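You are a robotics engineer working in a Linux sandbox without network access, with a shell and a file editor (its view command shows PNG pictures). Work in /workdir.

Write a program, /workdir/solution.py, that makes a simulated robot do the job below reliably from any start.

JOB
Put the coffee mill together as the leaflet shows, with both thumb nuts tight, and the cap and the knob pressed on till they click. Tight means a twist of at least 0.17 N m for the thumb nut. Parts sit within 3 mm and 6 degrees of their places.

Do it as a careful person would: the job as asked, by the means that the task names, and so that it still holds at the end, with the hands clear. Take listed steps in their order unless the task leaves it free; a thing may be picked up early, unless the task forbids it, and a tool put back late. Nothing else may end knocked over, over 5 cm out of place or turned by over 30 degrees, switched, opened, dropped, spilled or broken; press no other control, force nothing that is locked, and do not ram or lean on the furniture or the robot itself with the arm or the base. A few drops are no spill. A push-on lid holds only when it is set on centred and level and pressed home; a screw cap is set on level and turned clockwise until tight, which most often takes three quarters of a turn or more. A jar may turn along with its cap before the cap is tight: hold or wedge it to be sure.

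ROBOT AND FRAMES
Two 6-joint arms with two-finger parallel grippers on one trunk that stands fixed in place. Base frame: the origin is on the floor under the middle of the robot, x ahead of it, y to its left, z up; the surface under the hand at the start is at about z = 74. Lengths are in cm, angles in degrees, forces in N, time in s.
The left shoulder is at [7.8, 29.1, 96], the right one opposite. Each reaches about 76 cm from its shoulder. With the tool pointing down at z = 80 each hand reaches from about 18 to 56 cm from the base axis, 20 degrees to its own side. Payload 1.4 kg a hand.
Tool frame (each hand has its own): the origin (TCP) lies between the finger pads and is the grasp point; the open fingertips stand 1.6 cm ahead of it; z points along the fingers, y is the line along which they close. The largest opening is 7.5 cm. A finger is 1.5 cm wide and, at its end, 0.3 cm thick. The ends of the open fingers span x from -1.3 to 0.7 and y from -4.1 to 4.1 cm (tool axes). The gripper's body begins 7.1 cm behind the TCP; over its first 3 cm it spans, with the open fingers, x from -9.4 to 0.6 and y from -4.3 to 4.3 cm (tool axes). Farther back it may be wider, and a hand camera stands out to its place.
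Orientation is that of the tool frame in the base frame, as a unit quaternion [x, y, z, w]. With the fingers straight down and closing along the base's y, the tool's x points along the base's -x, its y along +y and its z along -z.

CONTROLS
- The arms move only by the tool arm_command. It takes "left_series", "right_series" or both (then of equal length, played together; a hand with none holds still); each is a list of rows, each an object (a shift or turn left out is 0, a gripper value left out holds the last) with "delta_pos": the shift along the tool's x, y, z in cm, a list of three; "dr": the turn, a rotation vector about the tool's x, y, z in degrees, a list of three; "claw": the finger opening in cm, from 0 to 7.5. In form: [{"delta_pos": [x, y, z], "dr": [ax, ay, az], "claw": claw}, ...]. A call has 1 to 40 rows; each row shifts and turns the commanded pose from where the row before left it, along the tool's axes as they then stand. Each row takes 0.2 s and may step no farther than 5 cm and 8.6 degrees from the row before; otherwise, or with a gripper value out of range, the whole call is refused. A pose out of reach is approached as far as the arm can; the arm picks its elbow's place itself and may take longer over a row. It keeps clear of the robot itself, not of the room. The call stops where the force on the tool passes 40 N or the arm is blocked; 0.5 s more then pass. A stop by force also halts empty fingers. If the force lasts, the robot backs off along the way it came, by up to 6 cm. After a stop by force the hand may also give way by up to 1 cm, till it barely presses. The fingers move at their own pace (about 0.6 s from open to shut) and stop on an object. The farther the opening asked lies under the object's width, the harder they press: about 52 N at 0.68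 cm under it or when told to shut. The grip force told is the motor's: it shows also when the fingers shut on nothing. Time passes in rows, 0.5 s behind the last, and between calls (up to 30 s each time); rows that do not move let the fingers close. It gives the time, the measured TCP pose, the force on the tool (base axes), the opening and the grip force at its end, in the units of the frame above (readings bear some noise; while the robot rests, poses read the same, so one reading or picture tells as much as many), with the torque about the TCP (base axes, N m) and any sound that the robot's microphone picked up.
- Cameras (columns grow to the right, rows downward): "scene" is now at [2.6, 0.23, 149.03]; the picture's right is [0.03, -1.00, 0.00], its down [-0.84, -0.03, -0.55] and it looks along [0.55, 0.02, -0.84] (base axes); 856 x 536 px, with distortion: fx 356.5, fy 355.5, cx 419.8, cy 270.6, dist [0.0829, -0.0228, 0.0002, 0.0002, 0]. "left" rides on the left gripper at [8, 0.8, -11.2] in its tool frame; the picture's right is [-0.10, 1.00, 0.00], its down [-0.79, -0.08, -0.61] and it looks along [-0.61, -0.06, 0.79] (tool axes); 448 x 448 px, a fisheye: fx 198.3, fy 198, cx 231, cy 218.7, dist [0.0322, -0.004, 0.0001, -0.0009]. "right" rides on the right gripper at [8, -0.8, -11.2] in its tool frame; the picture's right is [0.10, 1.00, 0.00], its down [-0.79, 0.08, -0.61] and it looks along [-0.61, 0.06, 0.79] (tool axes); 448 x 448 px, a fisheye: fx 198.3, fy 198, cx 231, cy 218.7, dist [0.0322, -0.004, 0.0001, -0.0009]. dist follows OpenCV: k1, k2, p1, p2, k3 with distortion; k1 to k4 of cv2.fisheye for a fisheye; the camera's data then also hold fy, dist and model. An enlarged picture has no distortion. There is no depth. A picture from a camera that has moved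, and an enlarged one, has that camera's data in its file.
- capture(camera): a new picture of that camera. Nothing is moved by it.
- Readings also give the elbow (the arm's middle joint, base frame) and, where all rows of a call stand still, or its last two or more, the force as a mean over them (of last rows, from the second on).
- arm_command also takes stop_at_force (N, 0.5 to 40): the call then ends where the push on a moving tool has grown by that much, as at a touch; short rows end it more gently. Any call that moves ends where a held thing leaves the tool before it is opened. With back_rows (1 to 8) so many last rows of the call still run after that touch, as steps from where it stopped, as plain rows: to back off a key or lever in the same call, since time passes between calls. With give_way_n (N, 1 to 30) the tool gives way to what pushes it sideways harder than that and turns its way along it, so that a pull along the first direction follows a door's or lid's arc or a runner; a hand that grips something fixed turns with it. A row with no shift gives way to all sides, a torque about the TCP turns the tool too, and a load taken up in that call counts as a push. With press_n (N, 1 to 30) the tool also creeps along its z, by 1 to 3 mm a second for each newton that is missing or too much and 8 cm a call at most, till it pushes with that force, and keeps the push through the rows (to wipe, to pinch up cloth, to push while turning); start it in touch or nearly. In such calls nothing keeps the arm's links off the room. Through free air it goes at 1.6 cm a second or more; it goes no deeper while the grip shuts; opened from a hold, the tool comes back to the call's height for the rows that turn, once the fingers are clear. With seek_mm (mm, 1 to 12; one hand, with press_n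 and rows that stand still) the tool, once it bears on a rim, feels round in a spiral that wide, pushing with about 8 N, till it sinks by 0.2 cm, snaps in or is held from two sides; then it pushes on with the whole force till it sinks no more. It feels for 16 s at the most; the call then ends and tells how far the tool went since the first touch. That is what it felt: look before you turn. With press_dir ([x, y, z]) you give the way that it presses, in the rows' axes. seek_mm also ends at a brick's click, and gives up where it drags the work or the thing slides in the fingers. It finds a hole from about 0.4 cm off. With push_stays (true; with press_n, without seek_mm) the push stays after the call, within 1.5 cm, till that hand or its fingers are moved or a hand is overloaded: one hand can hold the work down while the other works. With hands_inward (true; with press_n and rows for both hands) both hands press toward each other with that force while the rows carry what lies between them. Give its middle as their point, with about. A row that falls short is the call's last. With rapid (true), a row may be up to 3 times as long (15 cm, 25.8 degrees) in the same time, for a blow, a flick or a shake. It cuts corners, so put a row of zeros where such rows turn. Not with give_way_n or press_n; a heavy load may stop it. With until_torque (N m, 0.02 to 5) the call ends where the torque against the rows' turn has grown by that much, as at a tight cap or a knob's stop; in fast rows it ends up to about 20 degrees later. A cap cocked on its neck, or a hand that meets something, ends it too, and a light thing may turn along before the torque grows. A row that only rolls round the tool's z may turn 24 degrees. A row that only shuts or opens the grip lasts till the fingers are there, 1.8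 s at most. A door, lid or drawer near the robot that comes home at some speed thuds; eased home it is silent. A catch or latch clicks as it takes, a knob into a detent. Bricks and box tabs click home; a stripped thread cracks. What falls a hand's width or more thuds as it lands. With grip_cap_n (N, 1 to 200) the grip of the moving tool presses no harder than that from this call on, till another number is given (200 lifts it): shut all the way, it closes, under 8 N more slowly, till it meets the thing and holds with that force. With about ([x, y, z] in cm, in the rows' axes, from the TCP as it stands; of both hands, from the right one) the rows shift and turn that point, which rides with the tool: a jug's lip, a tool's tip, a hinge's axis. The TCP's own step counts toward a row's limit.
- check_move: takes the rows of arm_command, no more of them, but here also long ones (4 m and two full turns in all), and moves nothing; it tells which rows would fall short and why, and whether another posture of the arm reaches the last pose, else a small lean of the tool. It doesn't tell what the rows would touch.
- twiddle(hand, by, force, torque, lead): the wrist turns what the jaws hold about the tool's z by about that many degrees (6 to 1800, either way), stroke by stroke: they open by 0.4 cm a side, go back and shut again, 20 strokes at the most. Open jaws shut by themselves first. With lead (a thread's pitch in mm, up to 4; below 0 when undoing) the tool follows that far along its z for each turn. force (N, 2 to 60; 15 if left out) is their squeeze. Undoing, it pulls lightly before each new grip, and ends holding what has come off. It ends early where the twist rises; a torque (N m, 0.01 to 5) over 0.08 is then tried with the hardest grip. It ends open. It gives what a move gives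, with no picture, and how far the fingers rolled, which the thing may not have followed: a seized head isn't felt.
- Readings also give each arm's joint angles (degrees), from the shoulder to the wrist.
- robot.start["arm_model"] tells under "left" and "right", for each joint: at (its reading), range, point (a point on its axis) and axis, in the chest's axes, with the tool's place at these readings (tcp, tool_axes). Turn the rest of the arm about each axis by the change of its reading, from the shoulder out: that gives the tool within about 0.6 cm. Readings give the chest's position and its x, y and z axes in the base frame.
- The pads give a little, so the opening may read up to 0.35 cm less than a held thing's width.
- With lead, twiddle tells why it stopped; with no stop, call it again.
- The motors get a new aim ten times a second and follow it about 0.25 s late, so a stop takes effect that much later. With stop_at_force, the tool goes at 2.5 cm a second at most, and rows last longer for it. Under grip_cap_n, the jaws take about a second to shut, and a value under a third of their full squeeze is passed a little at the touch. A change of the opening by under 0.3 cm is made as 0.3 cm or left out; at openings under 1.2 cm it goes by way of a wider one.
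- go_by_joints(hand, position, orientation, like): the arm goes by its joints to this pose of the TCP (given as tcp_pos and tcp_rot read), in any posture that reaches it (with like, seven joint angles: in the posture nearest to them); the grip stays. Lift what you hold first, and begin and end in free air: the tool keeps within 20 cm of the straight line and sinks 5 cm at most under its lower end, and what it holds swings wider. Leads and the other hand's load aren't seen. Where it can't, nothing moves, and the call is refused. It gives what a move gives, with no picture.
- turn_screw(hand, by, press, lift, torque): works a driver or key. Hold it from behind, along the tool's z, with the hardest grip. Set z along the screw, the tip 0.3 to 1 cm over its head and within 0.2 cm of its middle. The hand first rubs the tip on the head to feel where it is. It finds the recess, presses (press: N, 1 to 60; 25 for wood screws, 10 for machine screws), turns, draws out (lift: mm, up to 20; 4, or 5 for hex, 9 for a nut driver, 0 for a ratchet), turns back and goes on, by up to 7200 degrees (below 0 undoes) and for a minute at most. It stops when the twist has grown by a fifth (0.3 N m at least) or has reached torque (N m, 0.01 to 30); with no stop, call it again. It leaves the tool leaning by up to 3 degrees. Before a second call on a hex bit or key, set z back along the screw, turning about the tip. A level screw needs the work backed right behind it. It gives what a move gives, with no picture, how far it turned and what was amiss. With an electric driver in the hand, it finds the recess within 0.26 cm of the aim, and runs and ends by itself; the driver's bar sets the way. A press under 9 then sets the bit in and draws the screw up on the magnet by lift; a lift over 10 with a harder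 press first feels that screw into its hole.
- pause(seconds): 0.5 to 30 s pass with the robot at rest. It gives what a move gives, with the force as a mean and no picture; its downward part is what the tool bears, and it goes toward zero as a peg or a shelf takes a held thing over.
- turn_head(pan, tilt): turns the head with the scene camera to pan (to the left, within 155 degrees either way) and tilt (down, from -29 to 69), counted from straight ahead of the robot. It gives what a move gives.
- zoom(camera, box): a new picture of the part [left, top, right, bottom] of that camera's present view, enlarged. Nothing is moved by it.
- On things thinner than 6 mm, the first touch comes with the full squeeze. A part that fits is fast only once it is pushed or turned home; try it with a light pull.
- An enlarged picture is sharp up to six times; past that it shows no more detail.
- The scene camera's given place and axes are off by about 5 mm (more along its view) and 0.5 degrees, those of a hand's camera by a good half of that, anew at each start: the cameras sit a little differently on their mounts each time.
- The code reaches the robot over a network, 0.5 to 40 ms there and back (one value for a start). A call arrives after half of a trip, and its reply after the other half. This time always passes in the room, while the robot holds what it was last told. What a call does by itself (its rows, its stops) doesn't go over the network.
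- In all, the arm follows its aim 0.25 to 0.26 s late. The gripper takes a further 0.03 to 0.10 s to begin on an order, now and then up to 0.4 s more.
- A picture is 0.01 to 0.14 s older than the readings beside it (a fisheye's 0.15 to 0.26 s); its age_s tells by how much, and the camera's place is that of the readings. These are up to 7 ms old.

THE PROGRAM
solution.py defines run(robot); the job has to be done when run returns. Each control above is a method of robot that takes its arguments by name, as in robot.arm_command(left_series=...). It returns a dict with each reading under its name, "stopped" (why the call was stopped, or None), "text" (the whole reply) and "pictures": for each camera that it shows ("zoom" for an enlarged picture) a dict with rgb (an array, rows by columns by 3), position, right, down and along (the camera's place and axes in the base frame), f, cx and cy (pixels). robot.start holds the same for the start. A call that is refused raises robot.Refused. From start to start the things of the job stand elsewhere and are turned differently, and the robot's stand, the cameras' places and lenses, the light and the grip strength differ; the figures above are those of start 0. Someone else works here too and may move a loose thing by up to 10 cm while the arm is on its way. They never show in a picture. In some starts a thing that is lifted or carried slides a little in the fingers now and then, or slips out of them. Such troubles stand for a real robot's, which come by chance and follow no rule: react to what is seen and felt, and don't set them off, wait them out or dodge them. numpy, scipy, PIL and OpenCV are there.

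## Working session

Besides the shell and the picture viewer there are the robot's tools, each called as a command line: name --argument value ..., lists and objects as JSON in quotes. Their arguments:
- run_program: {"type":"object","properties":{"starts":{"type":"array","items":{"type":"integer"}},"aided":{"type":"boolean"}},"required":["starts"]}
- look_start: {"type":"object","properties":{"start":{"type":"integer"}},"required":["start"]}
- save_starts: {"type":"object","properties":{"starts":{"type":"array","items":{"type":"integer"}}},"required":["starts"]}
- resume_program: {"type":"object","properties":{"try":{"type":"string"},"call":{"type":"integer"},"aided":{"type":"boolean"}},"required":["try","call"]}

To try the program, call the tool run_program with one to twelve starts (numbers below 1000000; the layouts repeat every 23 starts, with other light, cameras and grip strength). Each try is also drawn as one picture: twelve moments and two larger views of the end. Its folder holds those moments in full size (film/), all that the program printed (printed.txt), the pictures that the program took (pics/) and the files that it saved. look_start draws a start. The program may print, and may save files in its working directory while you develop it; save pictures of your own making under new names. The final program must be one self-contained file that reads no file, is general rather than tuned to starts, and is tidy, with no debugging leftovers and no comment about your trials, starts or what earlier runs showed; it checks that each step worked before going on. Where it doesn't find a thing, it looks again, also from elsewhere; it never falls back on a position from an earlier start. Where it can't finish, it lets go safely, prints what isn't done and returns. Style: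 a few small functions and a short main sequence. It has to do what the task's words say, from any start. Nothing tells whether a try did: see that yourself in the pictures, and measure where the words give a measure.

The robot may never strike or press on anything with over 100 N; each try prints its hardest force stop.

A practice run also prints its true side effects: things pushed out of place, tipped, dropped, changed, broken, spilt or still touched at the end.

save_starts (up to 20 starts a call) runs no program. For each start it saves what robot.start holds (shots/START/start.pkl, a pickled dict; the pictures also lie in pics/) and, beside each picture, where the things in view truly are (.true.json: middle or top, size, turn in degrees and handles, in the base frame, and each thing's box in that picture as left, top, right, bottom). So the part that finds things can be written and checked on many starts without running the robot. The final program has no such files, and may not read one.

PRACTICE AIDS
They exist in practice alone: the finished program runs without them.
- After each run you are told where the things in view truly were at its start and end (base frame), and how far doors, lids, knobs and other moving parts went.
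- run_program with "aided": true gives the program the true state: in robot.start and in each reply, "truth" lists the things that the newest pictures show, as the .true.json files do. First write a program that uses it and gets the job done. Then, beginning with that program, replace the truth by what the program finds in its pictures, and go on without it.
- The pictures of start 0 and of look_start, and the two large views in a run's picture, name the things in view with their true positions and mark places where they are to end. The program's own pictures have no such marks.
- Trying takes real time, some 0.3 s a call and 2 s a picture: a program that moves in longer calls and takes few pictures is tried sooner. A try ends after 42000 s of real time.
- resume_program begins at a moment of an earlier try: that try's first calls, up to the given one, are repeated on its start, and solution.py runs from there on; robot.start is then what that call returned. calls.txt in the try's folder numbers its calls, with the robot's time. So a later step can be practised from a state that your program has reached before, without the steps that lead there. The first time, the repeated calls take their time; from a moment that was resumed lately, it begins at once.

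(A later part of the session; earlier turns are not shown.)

run_program --starts '[799,802,797,614,637,644,651,652]' --aided true

```text
start 799: the program ran to its end; ended at 1950 s after 796 calls; force stops 0; side effects: none; picture: runs/065_start799/film.png
truly, at the start (base frame, cm): coffee mill case middle [53.8, 8.3, 79.7], turned 92.0 degrees; burr shaft middle [57.5, -5.5, 81.7], turned -125.0 degrees; ring burr middle [36.4, 11.3, 75.4], turned -94.0 degrees; bean hopper middle [53.8, 29.4, 76.3], turned 143.0 degrees; hopper lid middle [38.9, 53.7, 74.8], turned 9.0 degrees; steel spacer middle [47.0, -7.0, 74.5], turned -109.0 degrees; mill crank middle [33.0, -29.0, 75.0], turned 151.0 degrees; grounds drawer middle [36.4, 21.8, 76.2], turned 168.0 degrees; thumb nut middle [40.2, 34.5, 74.7], turned 1.0 degrees; thumb nut middle [50.0, 45.5, 74.7], turned 89.0 degrees; shaft cap middle [45.4, -26.3, 74.9], turned 112.0 degrees; crank knob middle [30.3, -18.2, 75.7], turned -10.0 degrees; shaft holder middle [57.5, -5.5, 75.0], turned -125.0 degrees
truly, at the end (base frame, cm): coffee mill case middle [35.5, 4.6, 79.7], turned 30.0 degrees; burr shaft middle [35.5, 4.6, 86.1], turned -60.0 degrees; ring burr middle [35.5, 4.6, 83.3], turned -77.0 degrees; bean hopper middle [35.5, 4.6, 86.0], turned 31.0 degrees; hopper lid middle [35.5, 4.6, 88.7], turned -67.0 degrees; steel spacer middle [35.5, 4.6, 90.1], turned -77.0 degrees; mill crank middle [39.2, 6.8, 91.3], turned 30.0 degrees; grounds drawer middle [36.5, 2.7, 77.4], turned 30.0 degrees; thumb nut middle [37.3, 11.5, 84.8], turned -118.0 degrees; thumb nut middle [33.7, -2.2, 84.8], turned -28.0 degrees; shaft cap middle [35.5, 4.6, 92.8], turned 68.0 degrees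; crank knob middle [42.7, 8.9, 92.6], turned 34.0 degrees
[796 step 18] turn_crank check_crank 0.8 now -0.0
real 3958 cpu 553 MB 373 feels 0

start 802: the program ran to its end; ended at 1849 s after 766 calls; force stops 0; side effects: none; picture: runs/065_start802/film.png
truly, at the start (base frame, cm): coffee mill case middle [56.5, -0.9, 79.7], turned 156.0 degrees; burr shaft middle [49.9, -17.1, 81.7], turned -118.0 degrees; ring burr middle [41.6, -7.7, 75.4], turned -66.0 degrees; bean hopper middle [58.3, 19.3, 76.3], turned 47.0 degrees; hopper lid middle [57.5, 35.7, 74.8], turned -61.0 degrees; steel spacer middle [59.4, -22.9, 74.5], turned 92.0 degrees; mill crank middle [51.7, -39.0, 75.0], turned 138.0 degrees; grounds drawer middle [40.3, 5.9, 76.2], turned 170.0 degrees; thumb nut middle [41.6, 20.1, 74.7], turned -170.0 degrees; thumb nut middle [39.6, 37.9, 74.7], turned 74.0 degrees; shaft cap middle [40.0, -18.9, 74.9], turned -84.0 degrees; crank knob middle [51.3, -28.2, 75.7], turned 132.0 degrees; shaft holder middle [49.9, -17.1, 75.0], turned -118.0 degrees
truly, at the end (base frame, cm): coffee mill case middle [45.2, 7.7, 79.7], turned -142.0 degrees; burr shaft middle [45.3, 7.6, 86.1], turned -52.0 degrees; ring burr middle [45.2, 7.7, 83.3], turned -57.0 degrees; bean hopper middle [45.3, 7.6, 86.0], turned 38.0 degrees; hopper lid middle [45.3, 7.6, 88.7], turned -104.0 degrees; steel spacer middle [45.3, 7.6, 90.1], turned 154.0 degrees; mill crank middle [41.9, 5.0, 91.3], turned -142.0 degrees; grounds drawer middle [43.9, 9.4, 77.4], turned -142.0 degrees; thumb nut middle [46.0, 14.7, 84.8], turned -177.0 degrees; thumb nut middle [44.4, 0.6, 84.8], turned -38.0 degrees; shaft cap middle [45.2, 7.5, 92.8], turned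 -60.0 degrees; crank knob middle [38.6, 2.5, 92.6], turned 173.0 degrees
[697 step 15] turn_crank pinch_knob 2.1 now 0.7
[766 step 18] turn_crank check_crank -1.3 now -0.6
real 3739 cpu 447 MB 373 feels 3

start 797: the program ran to its end; ended at 2151 s after 861 calls; force stops 0; side effects: none; picture: runs/065_start797/film.png
truly, at the start (base frame, cm): coffee mill case middle [52.5, -15.0, 79.7], turned -90.0 degrees; burr shaft middle [58.8, -32.1, 81.7], turned -86.0 degrees; ring burr middle [44.4, -42.6, 75.4], turned -173.0 degrees; bean hopper middle [53.0, 2.0, 76.3], turned -172.0 degrees; hopper lid middle [37.7, 7.9, 74.8], turned -105.0 degrees; mill crank middle [46.4, -30.4, 75.0], turned 178.0 degrees; grounds drawer middle [37.9, -17.3, 76.2], turned -20.0 degrees; thumb nut middle [54.1, 16.8, 74.7], turned 106.0 degrees; thumb nut middle [37.2, 27.9, 74.7], turned 121.0 degrees; shaft cap middle [51.4, -38.3, 74.9], turned 156.0 degrees; crank knob middle [48.2, -49.4, 75.7], turned -148.0 degrees; shaft holder middle [58.8, -32.1, 75.0], turned -86.0 degrees
truly, at the end (base frame, cm): coffee mill case middle [49.4, -0.3, 79.7], turned -139.0 degrees; burr shaft middle [49.4, -0.3, 86.1], turned -49.0 degrees; ring burr middle [49.4, -0.3, 83.3], turned -87.0 degrees; bean hopper middle [49.5, -0.3, 86.0], turned -139.0 degrees; hopper lid middle [49.5, -0.3, 88.7], turned -100.0 degrees; steel spacer middle [49.5, -0.4, 90.1], turned -39.0 degrees; mill crank middle [46.2, -3.1, 91.3], turned -140.0 degrees; grounds drawer middle [47.8, 1.4, 77.4], turned -139.0 degrees; thumb nut middle [48.9, -7.3, 84.8], turned -6.0 degrees; thumb nut middle [49.8, 6.8, 84.8], turned 4.0 degrees; shaft cap middle [49.4, -0.4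, 92.8], turned -133.0 degrees; crank knob middle [43.1, -5.8, 92.6], turned -91.0 degrees
[55 step 1] closer: no spacer [65.0, 4.0, 74.0]
[68 step 1] closer: no spacer [53.0, 18.0, 74.0]
[130 step 2] closer holder [58.5, -32.1, 75.0] tilt 0 axis 7 share 0.91
[131 step 2] closer spacer [62.8, -16.3, 74.5] tilt 0 axis 37 share 0.81
[169 step 3] closer holder [57.6, -32.2, 75.0] tilt 0 axis 1 share 0.97
[215 step 4] closer holder [57.6, -32.2, 75.0] tilt 0 axis 1 share 0.97
[216 step 4] closer cap [51.2, -38.4, 74.9] tilt 0 axis -41 share 0.86
[257 step 5] closer holder [57.6, -32.2, 75.0] tilt 0 axis -0 share 0.97
[258 step 5] closer cap [51.2, -38.4, 74.9] tilt 0 axis -13 share 0.85
[412 step 7] closer cap [51.2, -38.4, 74.9] tilt 0 axis -82 share 0.85
[565 step 9] closer holder [57.6, -32.2, 75.0] tilt 0 axis -0 share 0.96
[566 step 9] closer cap [51.2, -38.4, 74.9] tilt 0 axis -47 share 0.84
[601 step 10] closer holder [57.6, -32.2, 75.0] tilt 0 axis -2 share 0.97
[602 step 10] closer cap [51.2, -38.4, 74.9] tilt 0 axis -78 share 0.84
[636 step 11] closer holder [57.6, -32.2, 75.0] tilt 0 axis 4 share 0.97
[637 step 11] closer cap [51.2, -38.4, 74.9] tilt 0 axis -64 share 0.86
[672 step 12] closer holder [57.6, -32.2, 75.0] tilt 0 axis 3 share 0.97
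[673 step 12] closer cap [51.2, -38.4, 74.9] tilt 0 axis -40 share 0.86
[720 step 14] closer holder [57.6, -32.2, 75.0] tilt 0 axis 3 share 0.97
[770 step 16] closer holder [57.6, -32.2, 75.0] tilt 0 axis -4 share 0.97
[797 step 16] closer holder [57.6, -32.2, 75.0] tilt 0 axis -6 share 0.98
[861 step 18] turn_crank check_crank -1.6 now -1.2
real 4017 cpu 528 MB 372 feels 3

start 614: the program ran to its end; ended at 2161 s after 873 calls; force stops 0; side effects: none; picture: runs/065_start614/film.png
truly, at the start (base frame, cm): coffee mill case middle [59.0, -6.8, 79.7], turned 49.0 degrees; burr shaft middle [56.7, -25.0, 81.7], turned -66.0 degrees; ring burr middle [37.7, -40.0, 75.4], turned -133.0 degrees; bean hopper middle [60.4, 16.6, 76.3], turned -101.0 degrees; hopper lid middle [57.2, 31.3, 74.8], turned 2.0 degrees; steel spacer middle [46.1, -49.4, 74.5], turned 49.0 degrees; mill crank middle [51.4, -33.0, 75.0], turned -174.0 degrees; grounds drawer middle [43.8, 17.2, 76.2], turned -118.0 degrees; thumb nut middle [41.4, 34.3, 74.7], turned 102.0 degrees; thumb nut middle [32.4, 38.4, 74.7], turned -73.0 degrees; shaft cap middle [37.6, -12.7, 74.9], turned -9.0 degrees; crank knob middle [42.4, -3.9, 75.7], turned 49.0 degrees; shaft holder middle [56.7, -25.0, 75.0], turned -66.0 degrees
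truly, at the end (base frame, cm): coffee mill case middle [41.2, 1.4, 79.7], turned 19.0 degrees; burr shaft middle [41.2, 1.4, 86.1], turned -71.0 degrees; ring burr middle [41.2, 1.4, 83.3], turned -24.0 degrees; bean hopper middle [41.1, 1.4, 86.0], turned -160.0 degrees; hopper lid middle [41.1, 1.4, 88.7], turned -39.0 degrees; steel spacer middle [41.1, 1.4, 90.1], turned 154.0 degrees; mill crank middle [45.1, 2.7, 91.4], turned 19.0 degrees; grounds drawer middle [43.8, 17.2, 76.2], turned -118.0 degrees; thumb nut middle [38.2, -5.0, 84.8], turned 5.0 degrees; thumb nut middle [44.3, 7.8, 84.8], turned -30.0 degrees; shaft cap middle [41.1, 1.4, 92.8], turned 53.0 degrees; crank knob middle [43.7, -22.9, 75.7], turned -153.0 degrees
[226 step 5] Trouble: the nut slipped out of the fingers
[236 step 5] closer nut [47.7, 29.2, 74.7] tilt 0 axis 37 share 1.00
[741 step 14] Trouble: the knob is not where it should be
[752 step 14] closer knob [43.6, -23.2, 75.5] tilt 71 axis 150 share 0.60
[760 step 14] Trouble: the knob is not where it should be
[770 step 14] closer knob [43.6, -23.1, 75.5] tilt 71 axis 150 share 0.61
[776 step 14] Trouble: the knob is not where it should be
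[786 step 14] closer knob [42.9, -23.1, 75.8] tilt 132 axis -27 share 0.55
[792 step 14] Trouble: the knob is not where it should be
[802 step 14] closer knob [43.6, -23.2, 75.5] tilt 71 axis 150 share 0.65
[814 step 14] Trouble: the knob is not where it should be
[840 step 14] Trouble: the knob is not where it should be
[850 step 14] closer knob [43.7, -23.2, 75.5] tilt 71 axis 150 share 0.65
[863 step 14] Trouble: the knob is not where it should be
[863 step 14] Not done: the knob, pressing it on, the drawer, shutting it, checking the crank
real 4073 cpu 701 MB 390 feels 2

start 637: the program ran to its end; ended at 1977 s after 816 calls; force stops 0; side effects: none; picture: runs/065_start637/film.png
truly, at the start (base frame, cm): coffee mill case middle [59.0, -6.8, 79.7], turned 49.0 degrees; burr shaft middle [56.7, -25.0, 81.7], turned -66.0 degrees; ring burr middle [37.7, -40.0, 75.4], turned -133.0 degrees; bean hopper middle [60.4, 16.6, 76.3], turned -101.0 degrees; hopper lid middle [57.2, 31.3, 74.8], turned 2.0 degrees; steel spacer middle [46.1, -49.4, 74.5], turned 49.0 degrees; mill crank middle [51.4, -33.0, 75.0], turned -174.0 degrees; grounds drawer middle [43.8, 17.2, 76.2], turned -118.0 degrees; thumb nut middle [41.4, 34.3, 74.7], turned 102.0 degrees; thumb nut middle [32.4, 38.4, 74.7], turned -73.0 degrees; shaft cap middle [37.6, -12.7, 74.9], turned -9.0 degrees; crank knob middle [42.4, -3.9, 75.7], turned 49.0 degrees
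truly, at the end (base frame, cm): coffee mill case middle [41.7, 1.4, 79.7], turned 21.0 degrees; burr shaft middle [41.6, 1.5, 86.1], turned -71.0 degrees; ring burr middle [41.7, 1.5, 83.3], turned -22.0 degrees; bean hopper middle [41.6, 1.5, 86.0], turned -159.0 degrees; hopper lid middle [41.6, 1.4, 88.7], turned -37.0 degrees; steel spacer middle [41.6, 1.5, 90.1], turned 131.0 degrees; mill crank middle [45.6, 2.9, 91.4], turned 19.0 degrees; grounds drawer middle [42.4, -0.7, 77.4], turned 21.0 degrees; thumb nut middle [44.6, 7.9, 84.8], turned 6.0 degrees; thumb nut middle [38.8, -5.0, 84.8], turned 157.0 degrees; shaft cap middle [41.6, 1.5, 92.8], turned -18.0 degrees; crank knob middle [49.5, 4.3, 92.6], turned 114.0 degrees
[816 step 18] turn_crank check_crank -0.1 now -1.2
real 3930 cpu 542 MB 369 feels 2

start 644: the program ran to its end; ended at 1959 s after 807 calls; force stops 0; side effects: none; picture: runs/065_start644/film.png
truly, at the start (base frame, cm): coffee mill case middle [55.6, 2.8, 79.7], turned -83.0 degrees; burr shaft middle [58.6, -10.3, 81.7], turned -109.0 degrees; ring burr middle [43.5, -20.0, 75.4], turned -13.0 degrees; bean hopper middle [51.5, 20.0, 76.3], turned 2.0 degrees; hopper lid middle [42.6, 33.9, 74.8], turned -73.0 degrees; steel spacer middle [38.2, -31.6, 74.5], turned -56.0 degrees; mill crank middle [47.5, -32.6, 75.0], turned -61.0 degrees; grounds drawer middle [37.8, 13.1, 76.2], turned 178.0 degrees; thumb nut middle [62.9, 32.6, 74.7], turned 46.0 degrees; thumb nut middle [38.9, 24.4, 74.7], turned -173.0 degrees; shaft cap middle [51.3, -23.8, 74.9], turned -151.0 degrees; crank knob middle [50.6, -17.6, 75.7], turned -29.0 degrees; shaft holder middle [58.6, -10.3, 75.0], turned -109.0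 degrees
truly, at the end (base frame, cm): coffee mill case middle [48.9, 2.6, 79.7], turned -130.0 degrees; ring burr middle [49.0, 2.6, 83.3], turned 68.0 degrees; bean hopper middle [49.0, 2.6, 86.0], turned 50.0 degrees; hopper lid middle [49.0, 2.6, 88.7], turned -21.0 degrees; steel spacer middle [49.0, 2.6, 90.1], turned 26.0 degrees; mill crank middle [46.2, -0.7, 91.4], turned -131.0 degrees; grounds drawer middle [47.2, 3.9, 77.4], turned -130.0 degrees; thumb nut middle [48.3, 9.6, 84.8], turned -16.0 degrees; thumb nut middle [49.6, -4.4, 84.8], turned 64.0 degrees; shaft cap middle [49.0, 2.5, 92.8], turned -172.0 degrees; crank knob middle [43.5, -3.8, 92.6], turned -13.0 degrees
[366 step 7] Trouble: the nut slipped out of the fingers
[376 step 7] closer nut [38.6, 24.4, 74.7] tilt 0 axis 54 share 0.96
[736 step 15] turn_crank pinch_knob -3.5 now -0.7
[807 step 18] turn_crank check_crank -1.2 now -1.7
real 3770 cpu 499 MB 374 feels 1

start 651: the program ran to its end; ended at 2088 s after 862 calls; force stops 0; side effects: none; picture: runs/065_start651/film.png
truly, at the start (base frame, cm): coffee mill case middle [50.8, 12.0, 79.7], turned 29.0 degrees; burr shaft middle [53.3, -15.1, 81.7], turned -102.0 degrees; ring burr middle [47.2, -6.5, 75.4], turned 55.0 degrees; bean hopper middle [47.3, 41.9, 76.3], turned 155.0 degrees; hopper lid middle [32.7, 35.4, 74.8], turned -105.0 degrees; steel spacer middle [39.1, -10.3, 74.5], turned 13.0 degrees; mill crank middle [53.4, -36.9, 75.0], turned -87.0 degrees; grounds drawer middle [33.3, 21.5, 76.2], turned -13.0 degrees; thumb nut middle [30.3, -4.1, 74.7], turned 134.0 degrees; thumb nut middle [32.7, 43.1, 74.7], turned -10.0 degrees; shaft cap middle [58.7, -22.0, 74.9], turned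 -116.0 degrees; crank knob middle [30.6, -22.5, 75.7], turned -11.0 degrees; shaft holder middle [53.3, -15.1, 75.0], turned -102.0 degrees
truly, at the end (base frame, cm): coffee mill case middle [35.6, 8.4, 79.7], turned 30.0 degrees; burr shaft middle [35.6, 8.3, 86.1], turned -60.0 degrees; ring burr middle [35.6, 8.4, 83.3], turned -5.0 degrees; bean hopper middle [35.6, 8.3, 86.0], turned 30.0 degrees; hopper lid middle [35.6, 8.3, 88.7], turned 127.0 degrees; steel spacer middle [35.6, 8.3, 90.1], turned 11.0 degrees; mill crank middle [39.3, 10.4, 91.4], turned 30.0 degrees; grounds drawer middle [36.7, 6.4, 77.4], turned 30.0 degrees; thumb nut middle [33.8, 1.5, 84.8], turned 147.0 degrees; thumb nut middle [37.5, 15.2, 84.8], turned 12.0 degrees; shaft cap middle [35.7, 8.3, 92.8], turned -72.0 degrees; crank knob middle [42.9, 12.5, 92.6], turned 66.0 degrees
[142 step 3] Trouble: the ring slipped out of the fingers
[152 step 3] closer ring [45.6, -5.5, 75.4] tilt 0 axis 160 share 0.72
[209 step 4] Trouble: the hopper slipped out of the fingers
[219 step 4] closer hopper [50.7, 22.1, 76.3] tilt 0 axis -24 share 0.80
[262 step 5] closer holder [52.9, -15.2, 75.0] tilt 0 axis 71 share 0.95
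[407 step 7] closer holder [52.9, -15.2, 75.0] tilt 0 axis 51 share 0.94
[416 step 7] Trouble: the nut slipped out of the fingers
[426 step 7] closer holder [52.9, -15.2, 75.0] tilt 0 axis 50 share 0.95
[427 step 7] closer nut [32.1, 43.6, 74.7] tilt 0 axis 57 share 0.97
[581 step 9] closer holder [52.9, -15.2, 75.0] tilt 0 axis 51 share 0.94
[652 step 11] closer holder [52.9, -15.2, 75.0] tilt 0 axis 70 share 0.94
[691 step 12] closer holder [52.8, -15.2, 75.0] tilt 0 axis 53 share 0.95
[747 step 14] closer holder [52.9, -15.2, 75.0] tilt 0 axis 71 share 0.95
[862 step 18] turn_crank check_crank 0.6 now -0.6
real 4089 cpu 588 MB 371 feels 7

start 652: the program ran to its end; ended at 1903 s after 797 calls; force stops 0; side effects: none; picture: runs/065_start652/film.png
truly, at the start (base frame, cm): coffee mill case middle [54.9, -3.6, 79.7], turned -110.0 degrees; burr shaft middle [63.8, -19.1, 81.7], turned -102.0 degrees; ring burr middle [36.4, 5.2, 75.4], turned -82.0 degrees; bean hopper middle [53.9, 17.7, 76.3], turned 134.0 degrees; hopper lid middle [54.1, 42.9, 74.8], turned 122.0 degrees; steel spacer middle [37.6, -2.1, 74.5], turned 161.0 degrees; mill crank middle [48.1, -17.4, 75.0], turned -169.0 degrees; grounds drawer middle [38.9, 41.7, 76.2], turned -11.0 degrees; thumb nut middle [37.2, 14.4, 74.7], turned 33.0 degrees; thumb nut middle [35.8, 22.3, 74.7], turned 159.0 degrees; shaft cap middle [36.1, -27.2, 74.9], turned -101.0 degrees; crank knob middle [49.8, -34.9, 75.7], turned 116.0 degrees
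truly, at the end (base frame, cm): coffee mill case middle [50.0, 3.7, 79.7], turned -131.0 degrees; ring burr middle [50.0, 3.7, 83.3], turned -46.0 degrees; bean hopper middle [50.1, 3.6, 86.0], turned 49.0 degrees; hopper lid middle [50.1, 3.6, 88.7], turned 41.0 degrees; steel spacer middle [50.1, 3.6, 90.1], turned -167.0 degrees; mill crank middle [47.3, 0.4, 91.3], turned -131.0 degrees; grounds drawer middle [48.4, 5.2, 77.4], turned -131.0 degrees; thumb nut middle [49.5, 10.7, 84.8], turned -71.0 degrees; thumb nut middle [50.5, -3.4, 84.8], turned 20.0 degrees; shaft cap middle [50.0, 3.5, 92.8], turned -21.0 degrees; crank knob middle [44.5, -2.7, 92.5], turned -166.0 degrees
[71 step 1] closer hopper [55.6, 20.9, 76.3] tilt 0 axis 20 share 0.89
[95 step 2] closer holder [63.2, -18.9, 75.0] tilt 0 axis 20 share 0.89
[216 step 5] closer holder [62.3, -19.2, 75.0] tilt 0 axis -25 share 0.91
[374 step 7] closer holder [62.3, -19.2, 75.0] tilt 0 axis -23 share 0.89
[548 step 9] closer holder [62.3, -19.2, 75.0] tilt 0 axis -26 share 0.90
[583 step 10] closer holder [62.3, -19.2, 75.0] tilt 0 axis -3 share 0.90
[616 step 11] closer holder [62.3, -19.2, 75.0] tilt 0 axis -26 share 0.91
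[651 step 12] closer holder [62.3, -19.2, 75.0] tilt 0 axis -29 share 0.90
[698 step 14] closer holder [62.3, -19.2, 75.0] tilt 0 axis -6 share 0.90
[728 step 15] turn_crank pinch_knob 2.1 now 0.7
[797 step 18] turn_crank check_crank -1.2 now -1.0
real 3979 cpu 514 MB 354 feels 2
```

```bash
cd /workdir; ls runs | tail -12; wc -l src/*.py
```

```text
062_start805
062_start806
063_start802
064_start802
065_start614
065_start637
065_start644
065_start651
065_start652
065_start797
065_start799
065_start802
   146 src/a_geom.py
   144 src/b_shapes.py
   108 src/c_parts.py
   126 src/d_fit.py
   210 src/e_arm.py
   453 src/f_plan.py
   234 src/g_find.py
   183 src/h_bench.py
   459 src/i_steps.py
    40 src/j_main.py
  2103 total
```

```bash
cd /workdir; ls runs/065_start614 | head -50; wc -l runs/065_start614/log.txt; tail -120 runs/065_start614/log.txt | cut -c1-220
```

```text
calls.txt
film
film.png
log.pkl
log.txt
o0011.png
o0044.png
o0068.png
o0091.png
o0126.png
o0171.png
o0215.png
o0236.png
o0406.png
o0548.png
o0586.png
o0620.png
o0648.png
o0686.png
o0737.png
o0752.png
o0770.png
o0786.png
o0802.png
o0832.png
o0850.png
pics
printed.txt
s0011.jpg
s0044.jpg
s0068.jpg
s0091.jpg
s0126.jpg
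s0171.jpg
s0215.jpg
s0236.jpg
s0406.jpg
s0548.jpg
s0586.jpg
s0620.jpg
s0648.jpg
s0686.jpg
s0737.jpg
s0752.jpg
s0770.jpg
s0786.jpg
s0802.jpg
s0832.jpg
s0850.jpg
solution.py
587 runs/065_start614/log.txt
[665 1664s]   see_load r crank 0.85 [ 0.01 -0.00 -0.01 -0.06  0.01 -0.07] 
[666 1664s]   watch r case 0.78 [ 0.12 -0.05  0.03  0.27 -0.08 -0.02] [0.2, 0.0, -0.2, -5.0, 2.0, 3.4, -2.1, 0.1, 0.4, 0.1, 0.3, 0.0]
[667 1668s]     ease settle [-0.02  0.11 -0.02  0.06 -0.18  0.14]
[668 1670s]     ease settle [-0.06 -0.05 -0.11 -0.28  0.24 -0.26]
[669 1672s]     ease settle [ 0.08 -0.02  0.16 -0.06 -0.09  0.01]
[670 1675s]     ease settle [ 0.00 -0.12  0.01 -0.19  0.02 -0.04]
[671 1677s]     ease slide_home [ 0.23  0.16  0.96  0.96 -1.08  0.07]
[671 1677s]   FEEL at [0.31 0.10 2.48]
[672 1682s]   found at [-0.52 -0.15  1.59]
[673 1684s]     ease slide_home [ 0.01  0.08 -0.08  0.26 -0.14 -0.15]
[674 1687s]     ease slide_home [ 0.12  0.08  0.41  0.56 -0.54 -0.13]
[677 1690s]   check_seated r crank 0.89 [-0.20 -0.05  0.22 -2.11  6.03 -0.47] 
[677 1690s]   TRUE case [-0.37 -0.09  0.03  0.29] shaft[0.0, 0.0, 5.4]y-90t0 ring[0.0, 0.0, 7.9]y-43t0 hopper[-0.1, 0.0, 9.7]y-134t0 lid[-0.1, -0.1, 13.9]y-58t0 spacer[-0.1, 0.0, 15.6]y135t0 crank[0.0, -0.1, 15.7]y-0t6 n
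[677 1690s] STEP 12 the cap
[686 1698s] SURVEY case(41.6,1.5,19) drawer(43.8,17.2,-118) knob(37.9,-21.2) cap(37.6,-12.9) leaflet(74.6,1.3,-4) holder(55.9,-25.3,24) missing []
[686 1698s] pick right cap [ 37.60 -12.86  74.00] lean 28 w 1.57 q [ 33.00  34.00 117.00  20.00  23.00  56.00]
[688 1720s]   watch r cap 0.95 [-0.11  0.39  0.12 -0.29 -0.10  0.01] [0.3, 0.1, -0.2, -4.9, 2.0, 3.4, -2.1, 0.1, 0.4, 0.1, 0.3, 0.0]
[689 1725s]     ease settle [-0.22  0.26  0.04 -0.05  0.15  0.33]
[690 1727s]     ease settle [-0.17  0.22  0.02  0.13  0.21  0.14]
[691 1729s]     ease settle [-0.02  0.10  0.06  0.19  0.16 -0.21]
[692 1729s]   watch r cap 0.96 [ 0.05 -0.04 -0.01 -0.40 -0.13  0.01] [0.3, 0.1, -0.1, -4.9, 2.0, 3.4, -2.1, 0.1, 0.4, 0.1, 0.3, 0.0]
[693 1733s]     ease reach_down [-0.05  0.08 -0.12  0.13  0.07 -0.10]
[694 1734s]     grip (0,) 1.42
[696 1736s]   see_load r cap 0.88 [ 0.04  0.05 -0.10  0.93 -0.76 -0.01] 
[698 1745s]   watch r case 0.77 [-0.08  0.16 -0.04  0.40 -0.09  0.10] [0.3, 0.1, -0.1, -4.9, 2.0, 3.4, -2.1, 0.1, 0.4, 0.1, 0.3, 0.0]
[699 1745s]   see_load r cap 0.84 [-0.01  0.01 -0.02  0.04  0.36 -0.00] 
[700 1748s]     ease settle [-0.13  0.25 -0.09 -0.02  0.37 -0.02]
[701 1751s]     ease settle [-0.08  0.03  0.19  0.02  0.00  0.19]
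[702 1751s]   see_load r cap 0.82 [-0.01 -0.01  0.01 -0.09 -0.11 -0.00] 
[703 1751s]   watch r case 0.76 [ 0.02  0.01 -0.01  0.16 -0.01  0.16] [0.2, 0.1, -0.2, -4.9, 2.1, 3.3, -2.1, 0.1, 0.4, 0.1, 0.3, 0.0]
[704 1754s]     ease settle [-0.11 -0.04  0.03  0.05  0.08 -0.18]
[705 1756s]     ease settle [ 0.16 -0.00 -0.16  0.11 -0.15 -0.16]
[706 1759s]     ease settle [-0.03 -0.07  0.09 -0.18 -0.01  0.24]
[707 1761s]     ease settle [-0.00  0.00  0.13 -0.02 -0.06 -0.22]
[708 1764s]     ease slide_home [-0.07  0.04 -0.05 -0.21 -0.14  0.10]
[709 1766s]     ease slide_home [-0.05  0.01  0.35  0.06 -0.17  0.05]
[712 1769s]   check_seated r cap 0.93 [-0.18 -0.11  0.27 -0.08 -0.30 -0.00] 
[712 1769s]   TRUE case [-0.30 -0.10  0.05  0.27] shaft[0.0, 0.0, 5.4]y-90t0 ring[0.0, 0.0, 7.9]y-43t0 hopper[-0.1, 0.0, 9.7]y-134t0 lid[-0.1, 0.0, 13.9]y-58t0 spacer[-0.1, 0.0, 15.6]y135t0 crank[0.0, 0.0, 15.8]y-0t6 nut
[712 1769s] STEP 13 pressing it on
[715 1784s]   watch l case 0.78 [-0.07 -0.05  0.06 -0.00 -0.09  0.19] [-0.0, 0.2, 0.4, -5.5, -0.7, -1.1, -1.9, -0.1, 0.5, 0.3, -0.3, -0.0]
[716 1786s]     ease settle [ 0.02  0.01 -0.09 -0.05  0.39  0.21]
[717 1786s]   watch l case 0.79 [ 0.08  0.02  0.07 -0.13 -0.07  0.15] [-0.0, 0.2, 0.4, -5.5, -0.7, -1.1, -1.9, -0.1, 0.5, 0.3, -0.3, -0.0]
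[718 1790s]     ease settle [ 0.02  0.09 -0.07  0.16  0.09 -0.07]
[719 1792s]     ease settle [-0.01 -0.06 -0.19 -0.05  0.17 -0.12]
[720 1794s]     ease settle [ 0.03 -0.11  0.11  0.06 -0.11 -0.06]
[721 1797s]     ease settle [ 0.08  0.00  0.06  0.10 -0.01  0.04]
[722 1799s]     ease press_cap [ 0.04  0.03  0.25 -0.16 -0.27  0.15]
[723 1800s]     follow 2 [-0.01 -0.01 -0.04  0.24  0.03  0.04] 0.0 [-1.2, 1.0, 2.5] 0.34
[724 1802s]     follow 2 [-0.02  0.06 -0.08  0.21 -0.08  0.05] 0.01 [0.5, 0.2, 7.6] 0.35
[725 1803s]     follow 2 [-0.03  0.11 -0.13  0.24  0.29  0.04] 0.02 [0.7, -0.1, 10.7] 0.35
[726 1804s]     follow 2 [-0.11  0.14 -0.23  0.48  0.32  0.08] -0.01 [-1.4, 0.4, 11.7] 0.35
[727 1805s]   >> heard: snap
[727 1805s]     follow 2 [-0.22  0.16 -0.39  0.77  0.69 -0.04] -0.04 [-0.9, 0.5, 17.3] 0.35
[728 1807s] STEP 14 the knob
[737 1815s] SURVEY case(41.5,1.5,19) drawer(43.8,17.2,-118) knob(37.9,-21.2) leaflet(74.6,1.3,-4) holder(55.9,-25.3,24) missing []
[737 1815s] pick left knob [ 37.94 -21.23  74.00] lean 41 w 2.9 q [-56.00  62.00  66.00  16.00   4.00   4.00]
[741 1839s]   watch l knob 0.20 [ 4.65 -0.32  1.03  1.25 -1.41 -0.20] [-0.0, 0.2, 0.4, -5.5, -0.7, -1.1, -1.9, -0.1, 0.5, 0.3, -0.3, -0.0]
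[741 1839s] PRINT Trouble: the knob is not where it should be
[752 1851s] PRINT closer knob [43.6, -23.2, 75.5] tilt 71 axis 150 share 0.60
[752 1851s] SURVEY case(41.5,1.5,19) drawer(43.8,17.2,-118) knob(45.1,-24.1 LYING 150) leaflet(74.6,1.3,-4) holder(55.9,-25.3,24) missing []
[752 1851s] pick right knob [ 45.07 -24.10  74.73] lean 10 w 2.9 q [ 9.00 41.00 99.00 36.00  4.00 35.00]
[755 1877s]   watch r knob 0.50 [-0.41  0.49  0.63  0.31  0.54 -1.29] [0.2, 0.1, -0.2, -4.8, 2.1, 3.3, -2.1, 0.1, 0.4, 0.1, 0.3, 0.0]
[756 1882s]     ease settle [-0.19  0.26 -0.03  0.27  0.13  0.22]
[757 1884s]     ease settle [-0.05  0.31 -0.03  0.09  0.17 -0.02]
[758 1886s]     ease settle [-0.02  0.15  0.00  0.15  0.03 -0.01]
[760 1886s]   watch r knob 0.40 [ 0.11 -0.33 -0.42  0.51  0.94 -5.02] [0.3, 0.1, -0.2, -4.8, 2.1, 3.3, -2.1, 0.1, 0.4, 0.1, 0.3, 0.0]
[760 1886s] PRINT Trouble: the knob is not where it should be
[770 1894s] PRINT closer knob [43.6, -23.1, 75.5] tilt 71 axis 150 share 0.61
[770 1894s] SURVEY case(41.5,1.5,19) drawer(43.8,17.2,-118) knob(45.1,-24.1 LYING 150) leaflet(74.6,1.3,-4) holder(55.9,-25.3,24) missing []
[770 1894s] pick right knob [ 45.06 -24.10  74.73] lean 10 w 2.9 q [ 9.00 41.00 99.00 36.00  4.00 35.00]
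[773 1921s]   watch r knob 0.51 [-0.41  0.45  0.58  0.34  0.62 -1.21] [0.3, 0.1, -0.2, -4.8, 2.1, 3.3, -2.1, 0.1, 0.4, 0.1, 0.3, 0.0]
[774 1926s]     ease settle [ 0.02  0.13  0.03 -0.02  0.28  0.04]
[776 1926s]   watch r knob 0.44 [ 0.02 -0.39 -0.49  0.70  1.25 -7.58] [0.3, 0.1, -0.2, -4.8, 2.2, 3.3, -2.1, 0.1, 0.4, 0.2, 0.4, 0.0]
[776 1926s] PRINT Trouble: the knob is not where it should be
[786 1934s] PRINT closer knob [42.9, -23.1, 75.8] tilt 132 axis -27 share 0.55
[786 1934s] SURVEY case(41.5,1.5,19) drawer(43.8,17.2,-118) knob(41.7,-22.3 LYING -27) leaflet(74.6,1.3,-4) holder(55.9,-25.3,24) missing []
[789 1982s]   watch r knob 0.41 [  1.71  -0.74   0.05  -3.60  -4.54 -16.25] [0.3, 0.1, -0.2, -4.8, 2.2, 3.3, -2.1, 0.1, 0.4, 0.2, 0.4, 0.0]
[790 1986s]     ease settle [ 0.06  0.04  0.12  0.16 -0.34  0.18]
[792 1986s]   watch r knob 0.33 [ 0.66 -0.27  0.55 -0.20 -0.53  6.05] [0.2, 0.1, -0.2, -4.8, 2.1, 3.3, -2.1, 0.0, 0.4, 0.2, 0.4, 0.0]
[792 1986s] PRINT Trouble: the knob is not where it should be
[802 1994s] PRINT closer knob [43.6, -23.2, 75.5] tilt 71 axis 150 share 0.65
[802 1994s] SURVEY case(41.5,1.5,19) drawer(43.8,17.2,-118) knob(45.1,-24.1 LYING 150) leaflet(74.6,1.3,-4) holder(55.9,-25.3,24) missing []
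[802 1994s] pick right knob [ 45.08 -24.12  74.73] lean 10 w 2.9 q [ 9.00 41.00 99.00 36.00  4.00 35.00]
[805 2021s]   watch r knob 0.54 [-0.47  0.42  0.56  0.52  1.00 -0.59] [0.2, 0.1, -0.2, -4.8, 2.1, 3.3, -2.1, 0.0, 0.4, 0.2, 0.4, 0.0]
[806 2025s]     ease settle [-0.01  0.04  0.11  0.03 -0.04 -0.09]
[808 2025s]   watch r knob 0.50 [ 0.09 -0.35 -0.24 -2.27 -3.35 -5.66] [0.3, 0.1, -0.2, -4.8, 2.2, 3.3, -2.1, 0.0, 0.4, 0.2, 0.4, -0.0]
[809 2030s]     ease reach_down [-0.07  0.08 -0.05  0.10  0.16  0.19]
[810 2031s]     grip (0,) 2.75
[814 2033s]   see_load r knob 0.42 [ 0.53 -0.12 -0.74  2.33  1.65  4.25] 
[814 2033s] PRINT Trouble: the knob is not where it should be
[814 2033s] put down [ 44.81 -24.02  74.71] 146
[818 2036s]   see_load r knob 0.36 [ 0.55 -0.13 -0.74  2.13  1.51  4.18] 
[819 2040s]     ease settle [0.02 0.36 0.03 0.10 0.21 0.00]
[820 2042s]     ease settle [-0.13  0.00  0.03  0.15  0.08 -0.10]
[821 2045s]     ease put_down [ 0.08 -0.03  0.19  0.04 -0.25  0.01]
[832 2056s] SURVEY case(41.5,1.5,19) drawer(43.8,17.2,-118) knob(44.8,-24.0 LYING 146) leaflet(74.6,1.3,-4) holder(55.9,-25.3,24) missing []
[832 2056s] pick right knob [ 44.81 -24.02  74.71] lean 10 w 2.9 q [  9.00  41.00 100.00  36.00   5.00  40.00]
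[835 2080s]   watch r knob 0.50 [-0.16  0.10  0.54 -0.04 -0.07 -2.88] [0.3, 0.1, -0.2, -4.8, 2.1, 3.3, -2.0, 0.0, 0.4, 0.2, 0.4, 0.0]
[836 2084s]     ease settle [-0.06  0.37 -0.00  0.06  0.06 -0.03]
[837 2086s]     ease settle [-0.18  0.19 -0.02  0.32  0.21 -0.00]
[838 2089s]     ease settle [ 0.01  0.06  0.06  0.02  0.07 -0.03]
[840 2089s]   watch r knob 0.39 [ 0.50 -0.31 -0.81 -0.46 -0.70  3.38] [0.3, 0.1, -0.1, -4.8, 2.1, 3.3, -2.0, 0.0, 0.4, 0.2, 0.4, 0.0]
[840 2089s] PRINT Trouble: the knob is not where it should be
[850 2097s] PRINT closer knob [43.7, -23.2, 75.5] tilt 71 axis 150 share 0.65
[850 2097s] SURVEY case(41.5,1.5,19) drawer(43.8,17.2,-118) knob(45.2,-24.2 LYING 150) leaflet(74.6,1.3,-4) holder(55.9,-25.3,24) missing []
[850 2097s] pick right knob [ 45.16 -24.16  74.73] lean 10 w 2.9 q [ 9.00 41.00 99.00 36.00  4.00 35.00]
[853 2124s]   watch r knob 0.51 [ 0.01  0.13 -0.25 -2.29 -4.47  0.08] [0.3, 0.1, -0.1, -4.8, 2.1, 3.3, -2.0, 0.0, 0.4, 0.2, 0.4, 0.0]
[854 2129s]     ease settle [ 0.00  0.15  0.06  0.13 -0.01  0.14]
[856 2129s]   watch r knob 0.47 [ 0.07 -0.39 -0.45  0.75  1.56 -7.56] [0.3, 0.1, -0.2, -4.8, 2.1, 3.3, -2.0, 0.0, 0.4, 0.2, 0.4, -0.0]
[857 2132s]     ease reach_for [ 0.04  0.07  0.18 -0.03 -0.26  0.17]
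[858 2136s]     ease reach_down [-0.02  0.15 -0.08  0.11  0.05 -0.19]
[859 2137s]     grip (0,) 2.75
[863 2140s]   see_load r knob 0.39 [  2.25  -1.74  -1.50  -0.16   4.33 -10.84] 
[863 2140s] PRINT Trouble: the knob is not where it should be
[863 2140s] PRINT Not done: the knob, pressing it on, the drawer, shutting it, checking the crank
[863 2140s] put down [ 45.06 -24.13  74.66] 146
[867 2142s]   see_load r knob 0.37 [ 0.29  0.16 -0.73  6.99  8.60  4.02] 
[868 2146s]     ease settle [-0.19  0.33  0.10  0.22  0.30  0.13]
[869 2149s]     ease settle [ 0.12  0.02 -0.04 -0.04 -0.23 -0.14]
[870 2152s]     ease put_down [ 0.11  0.04  0.18 -0.05 -0.22 -0.00]
```

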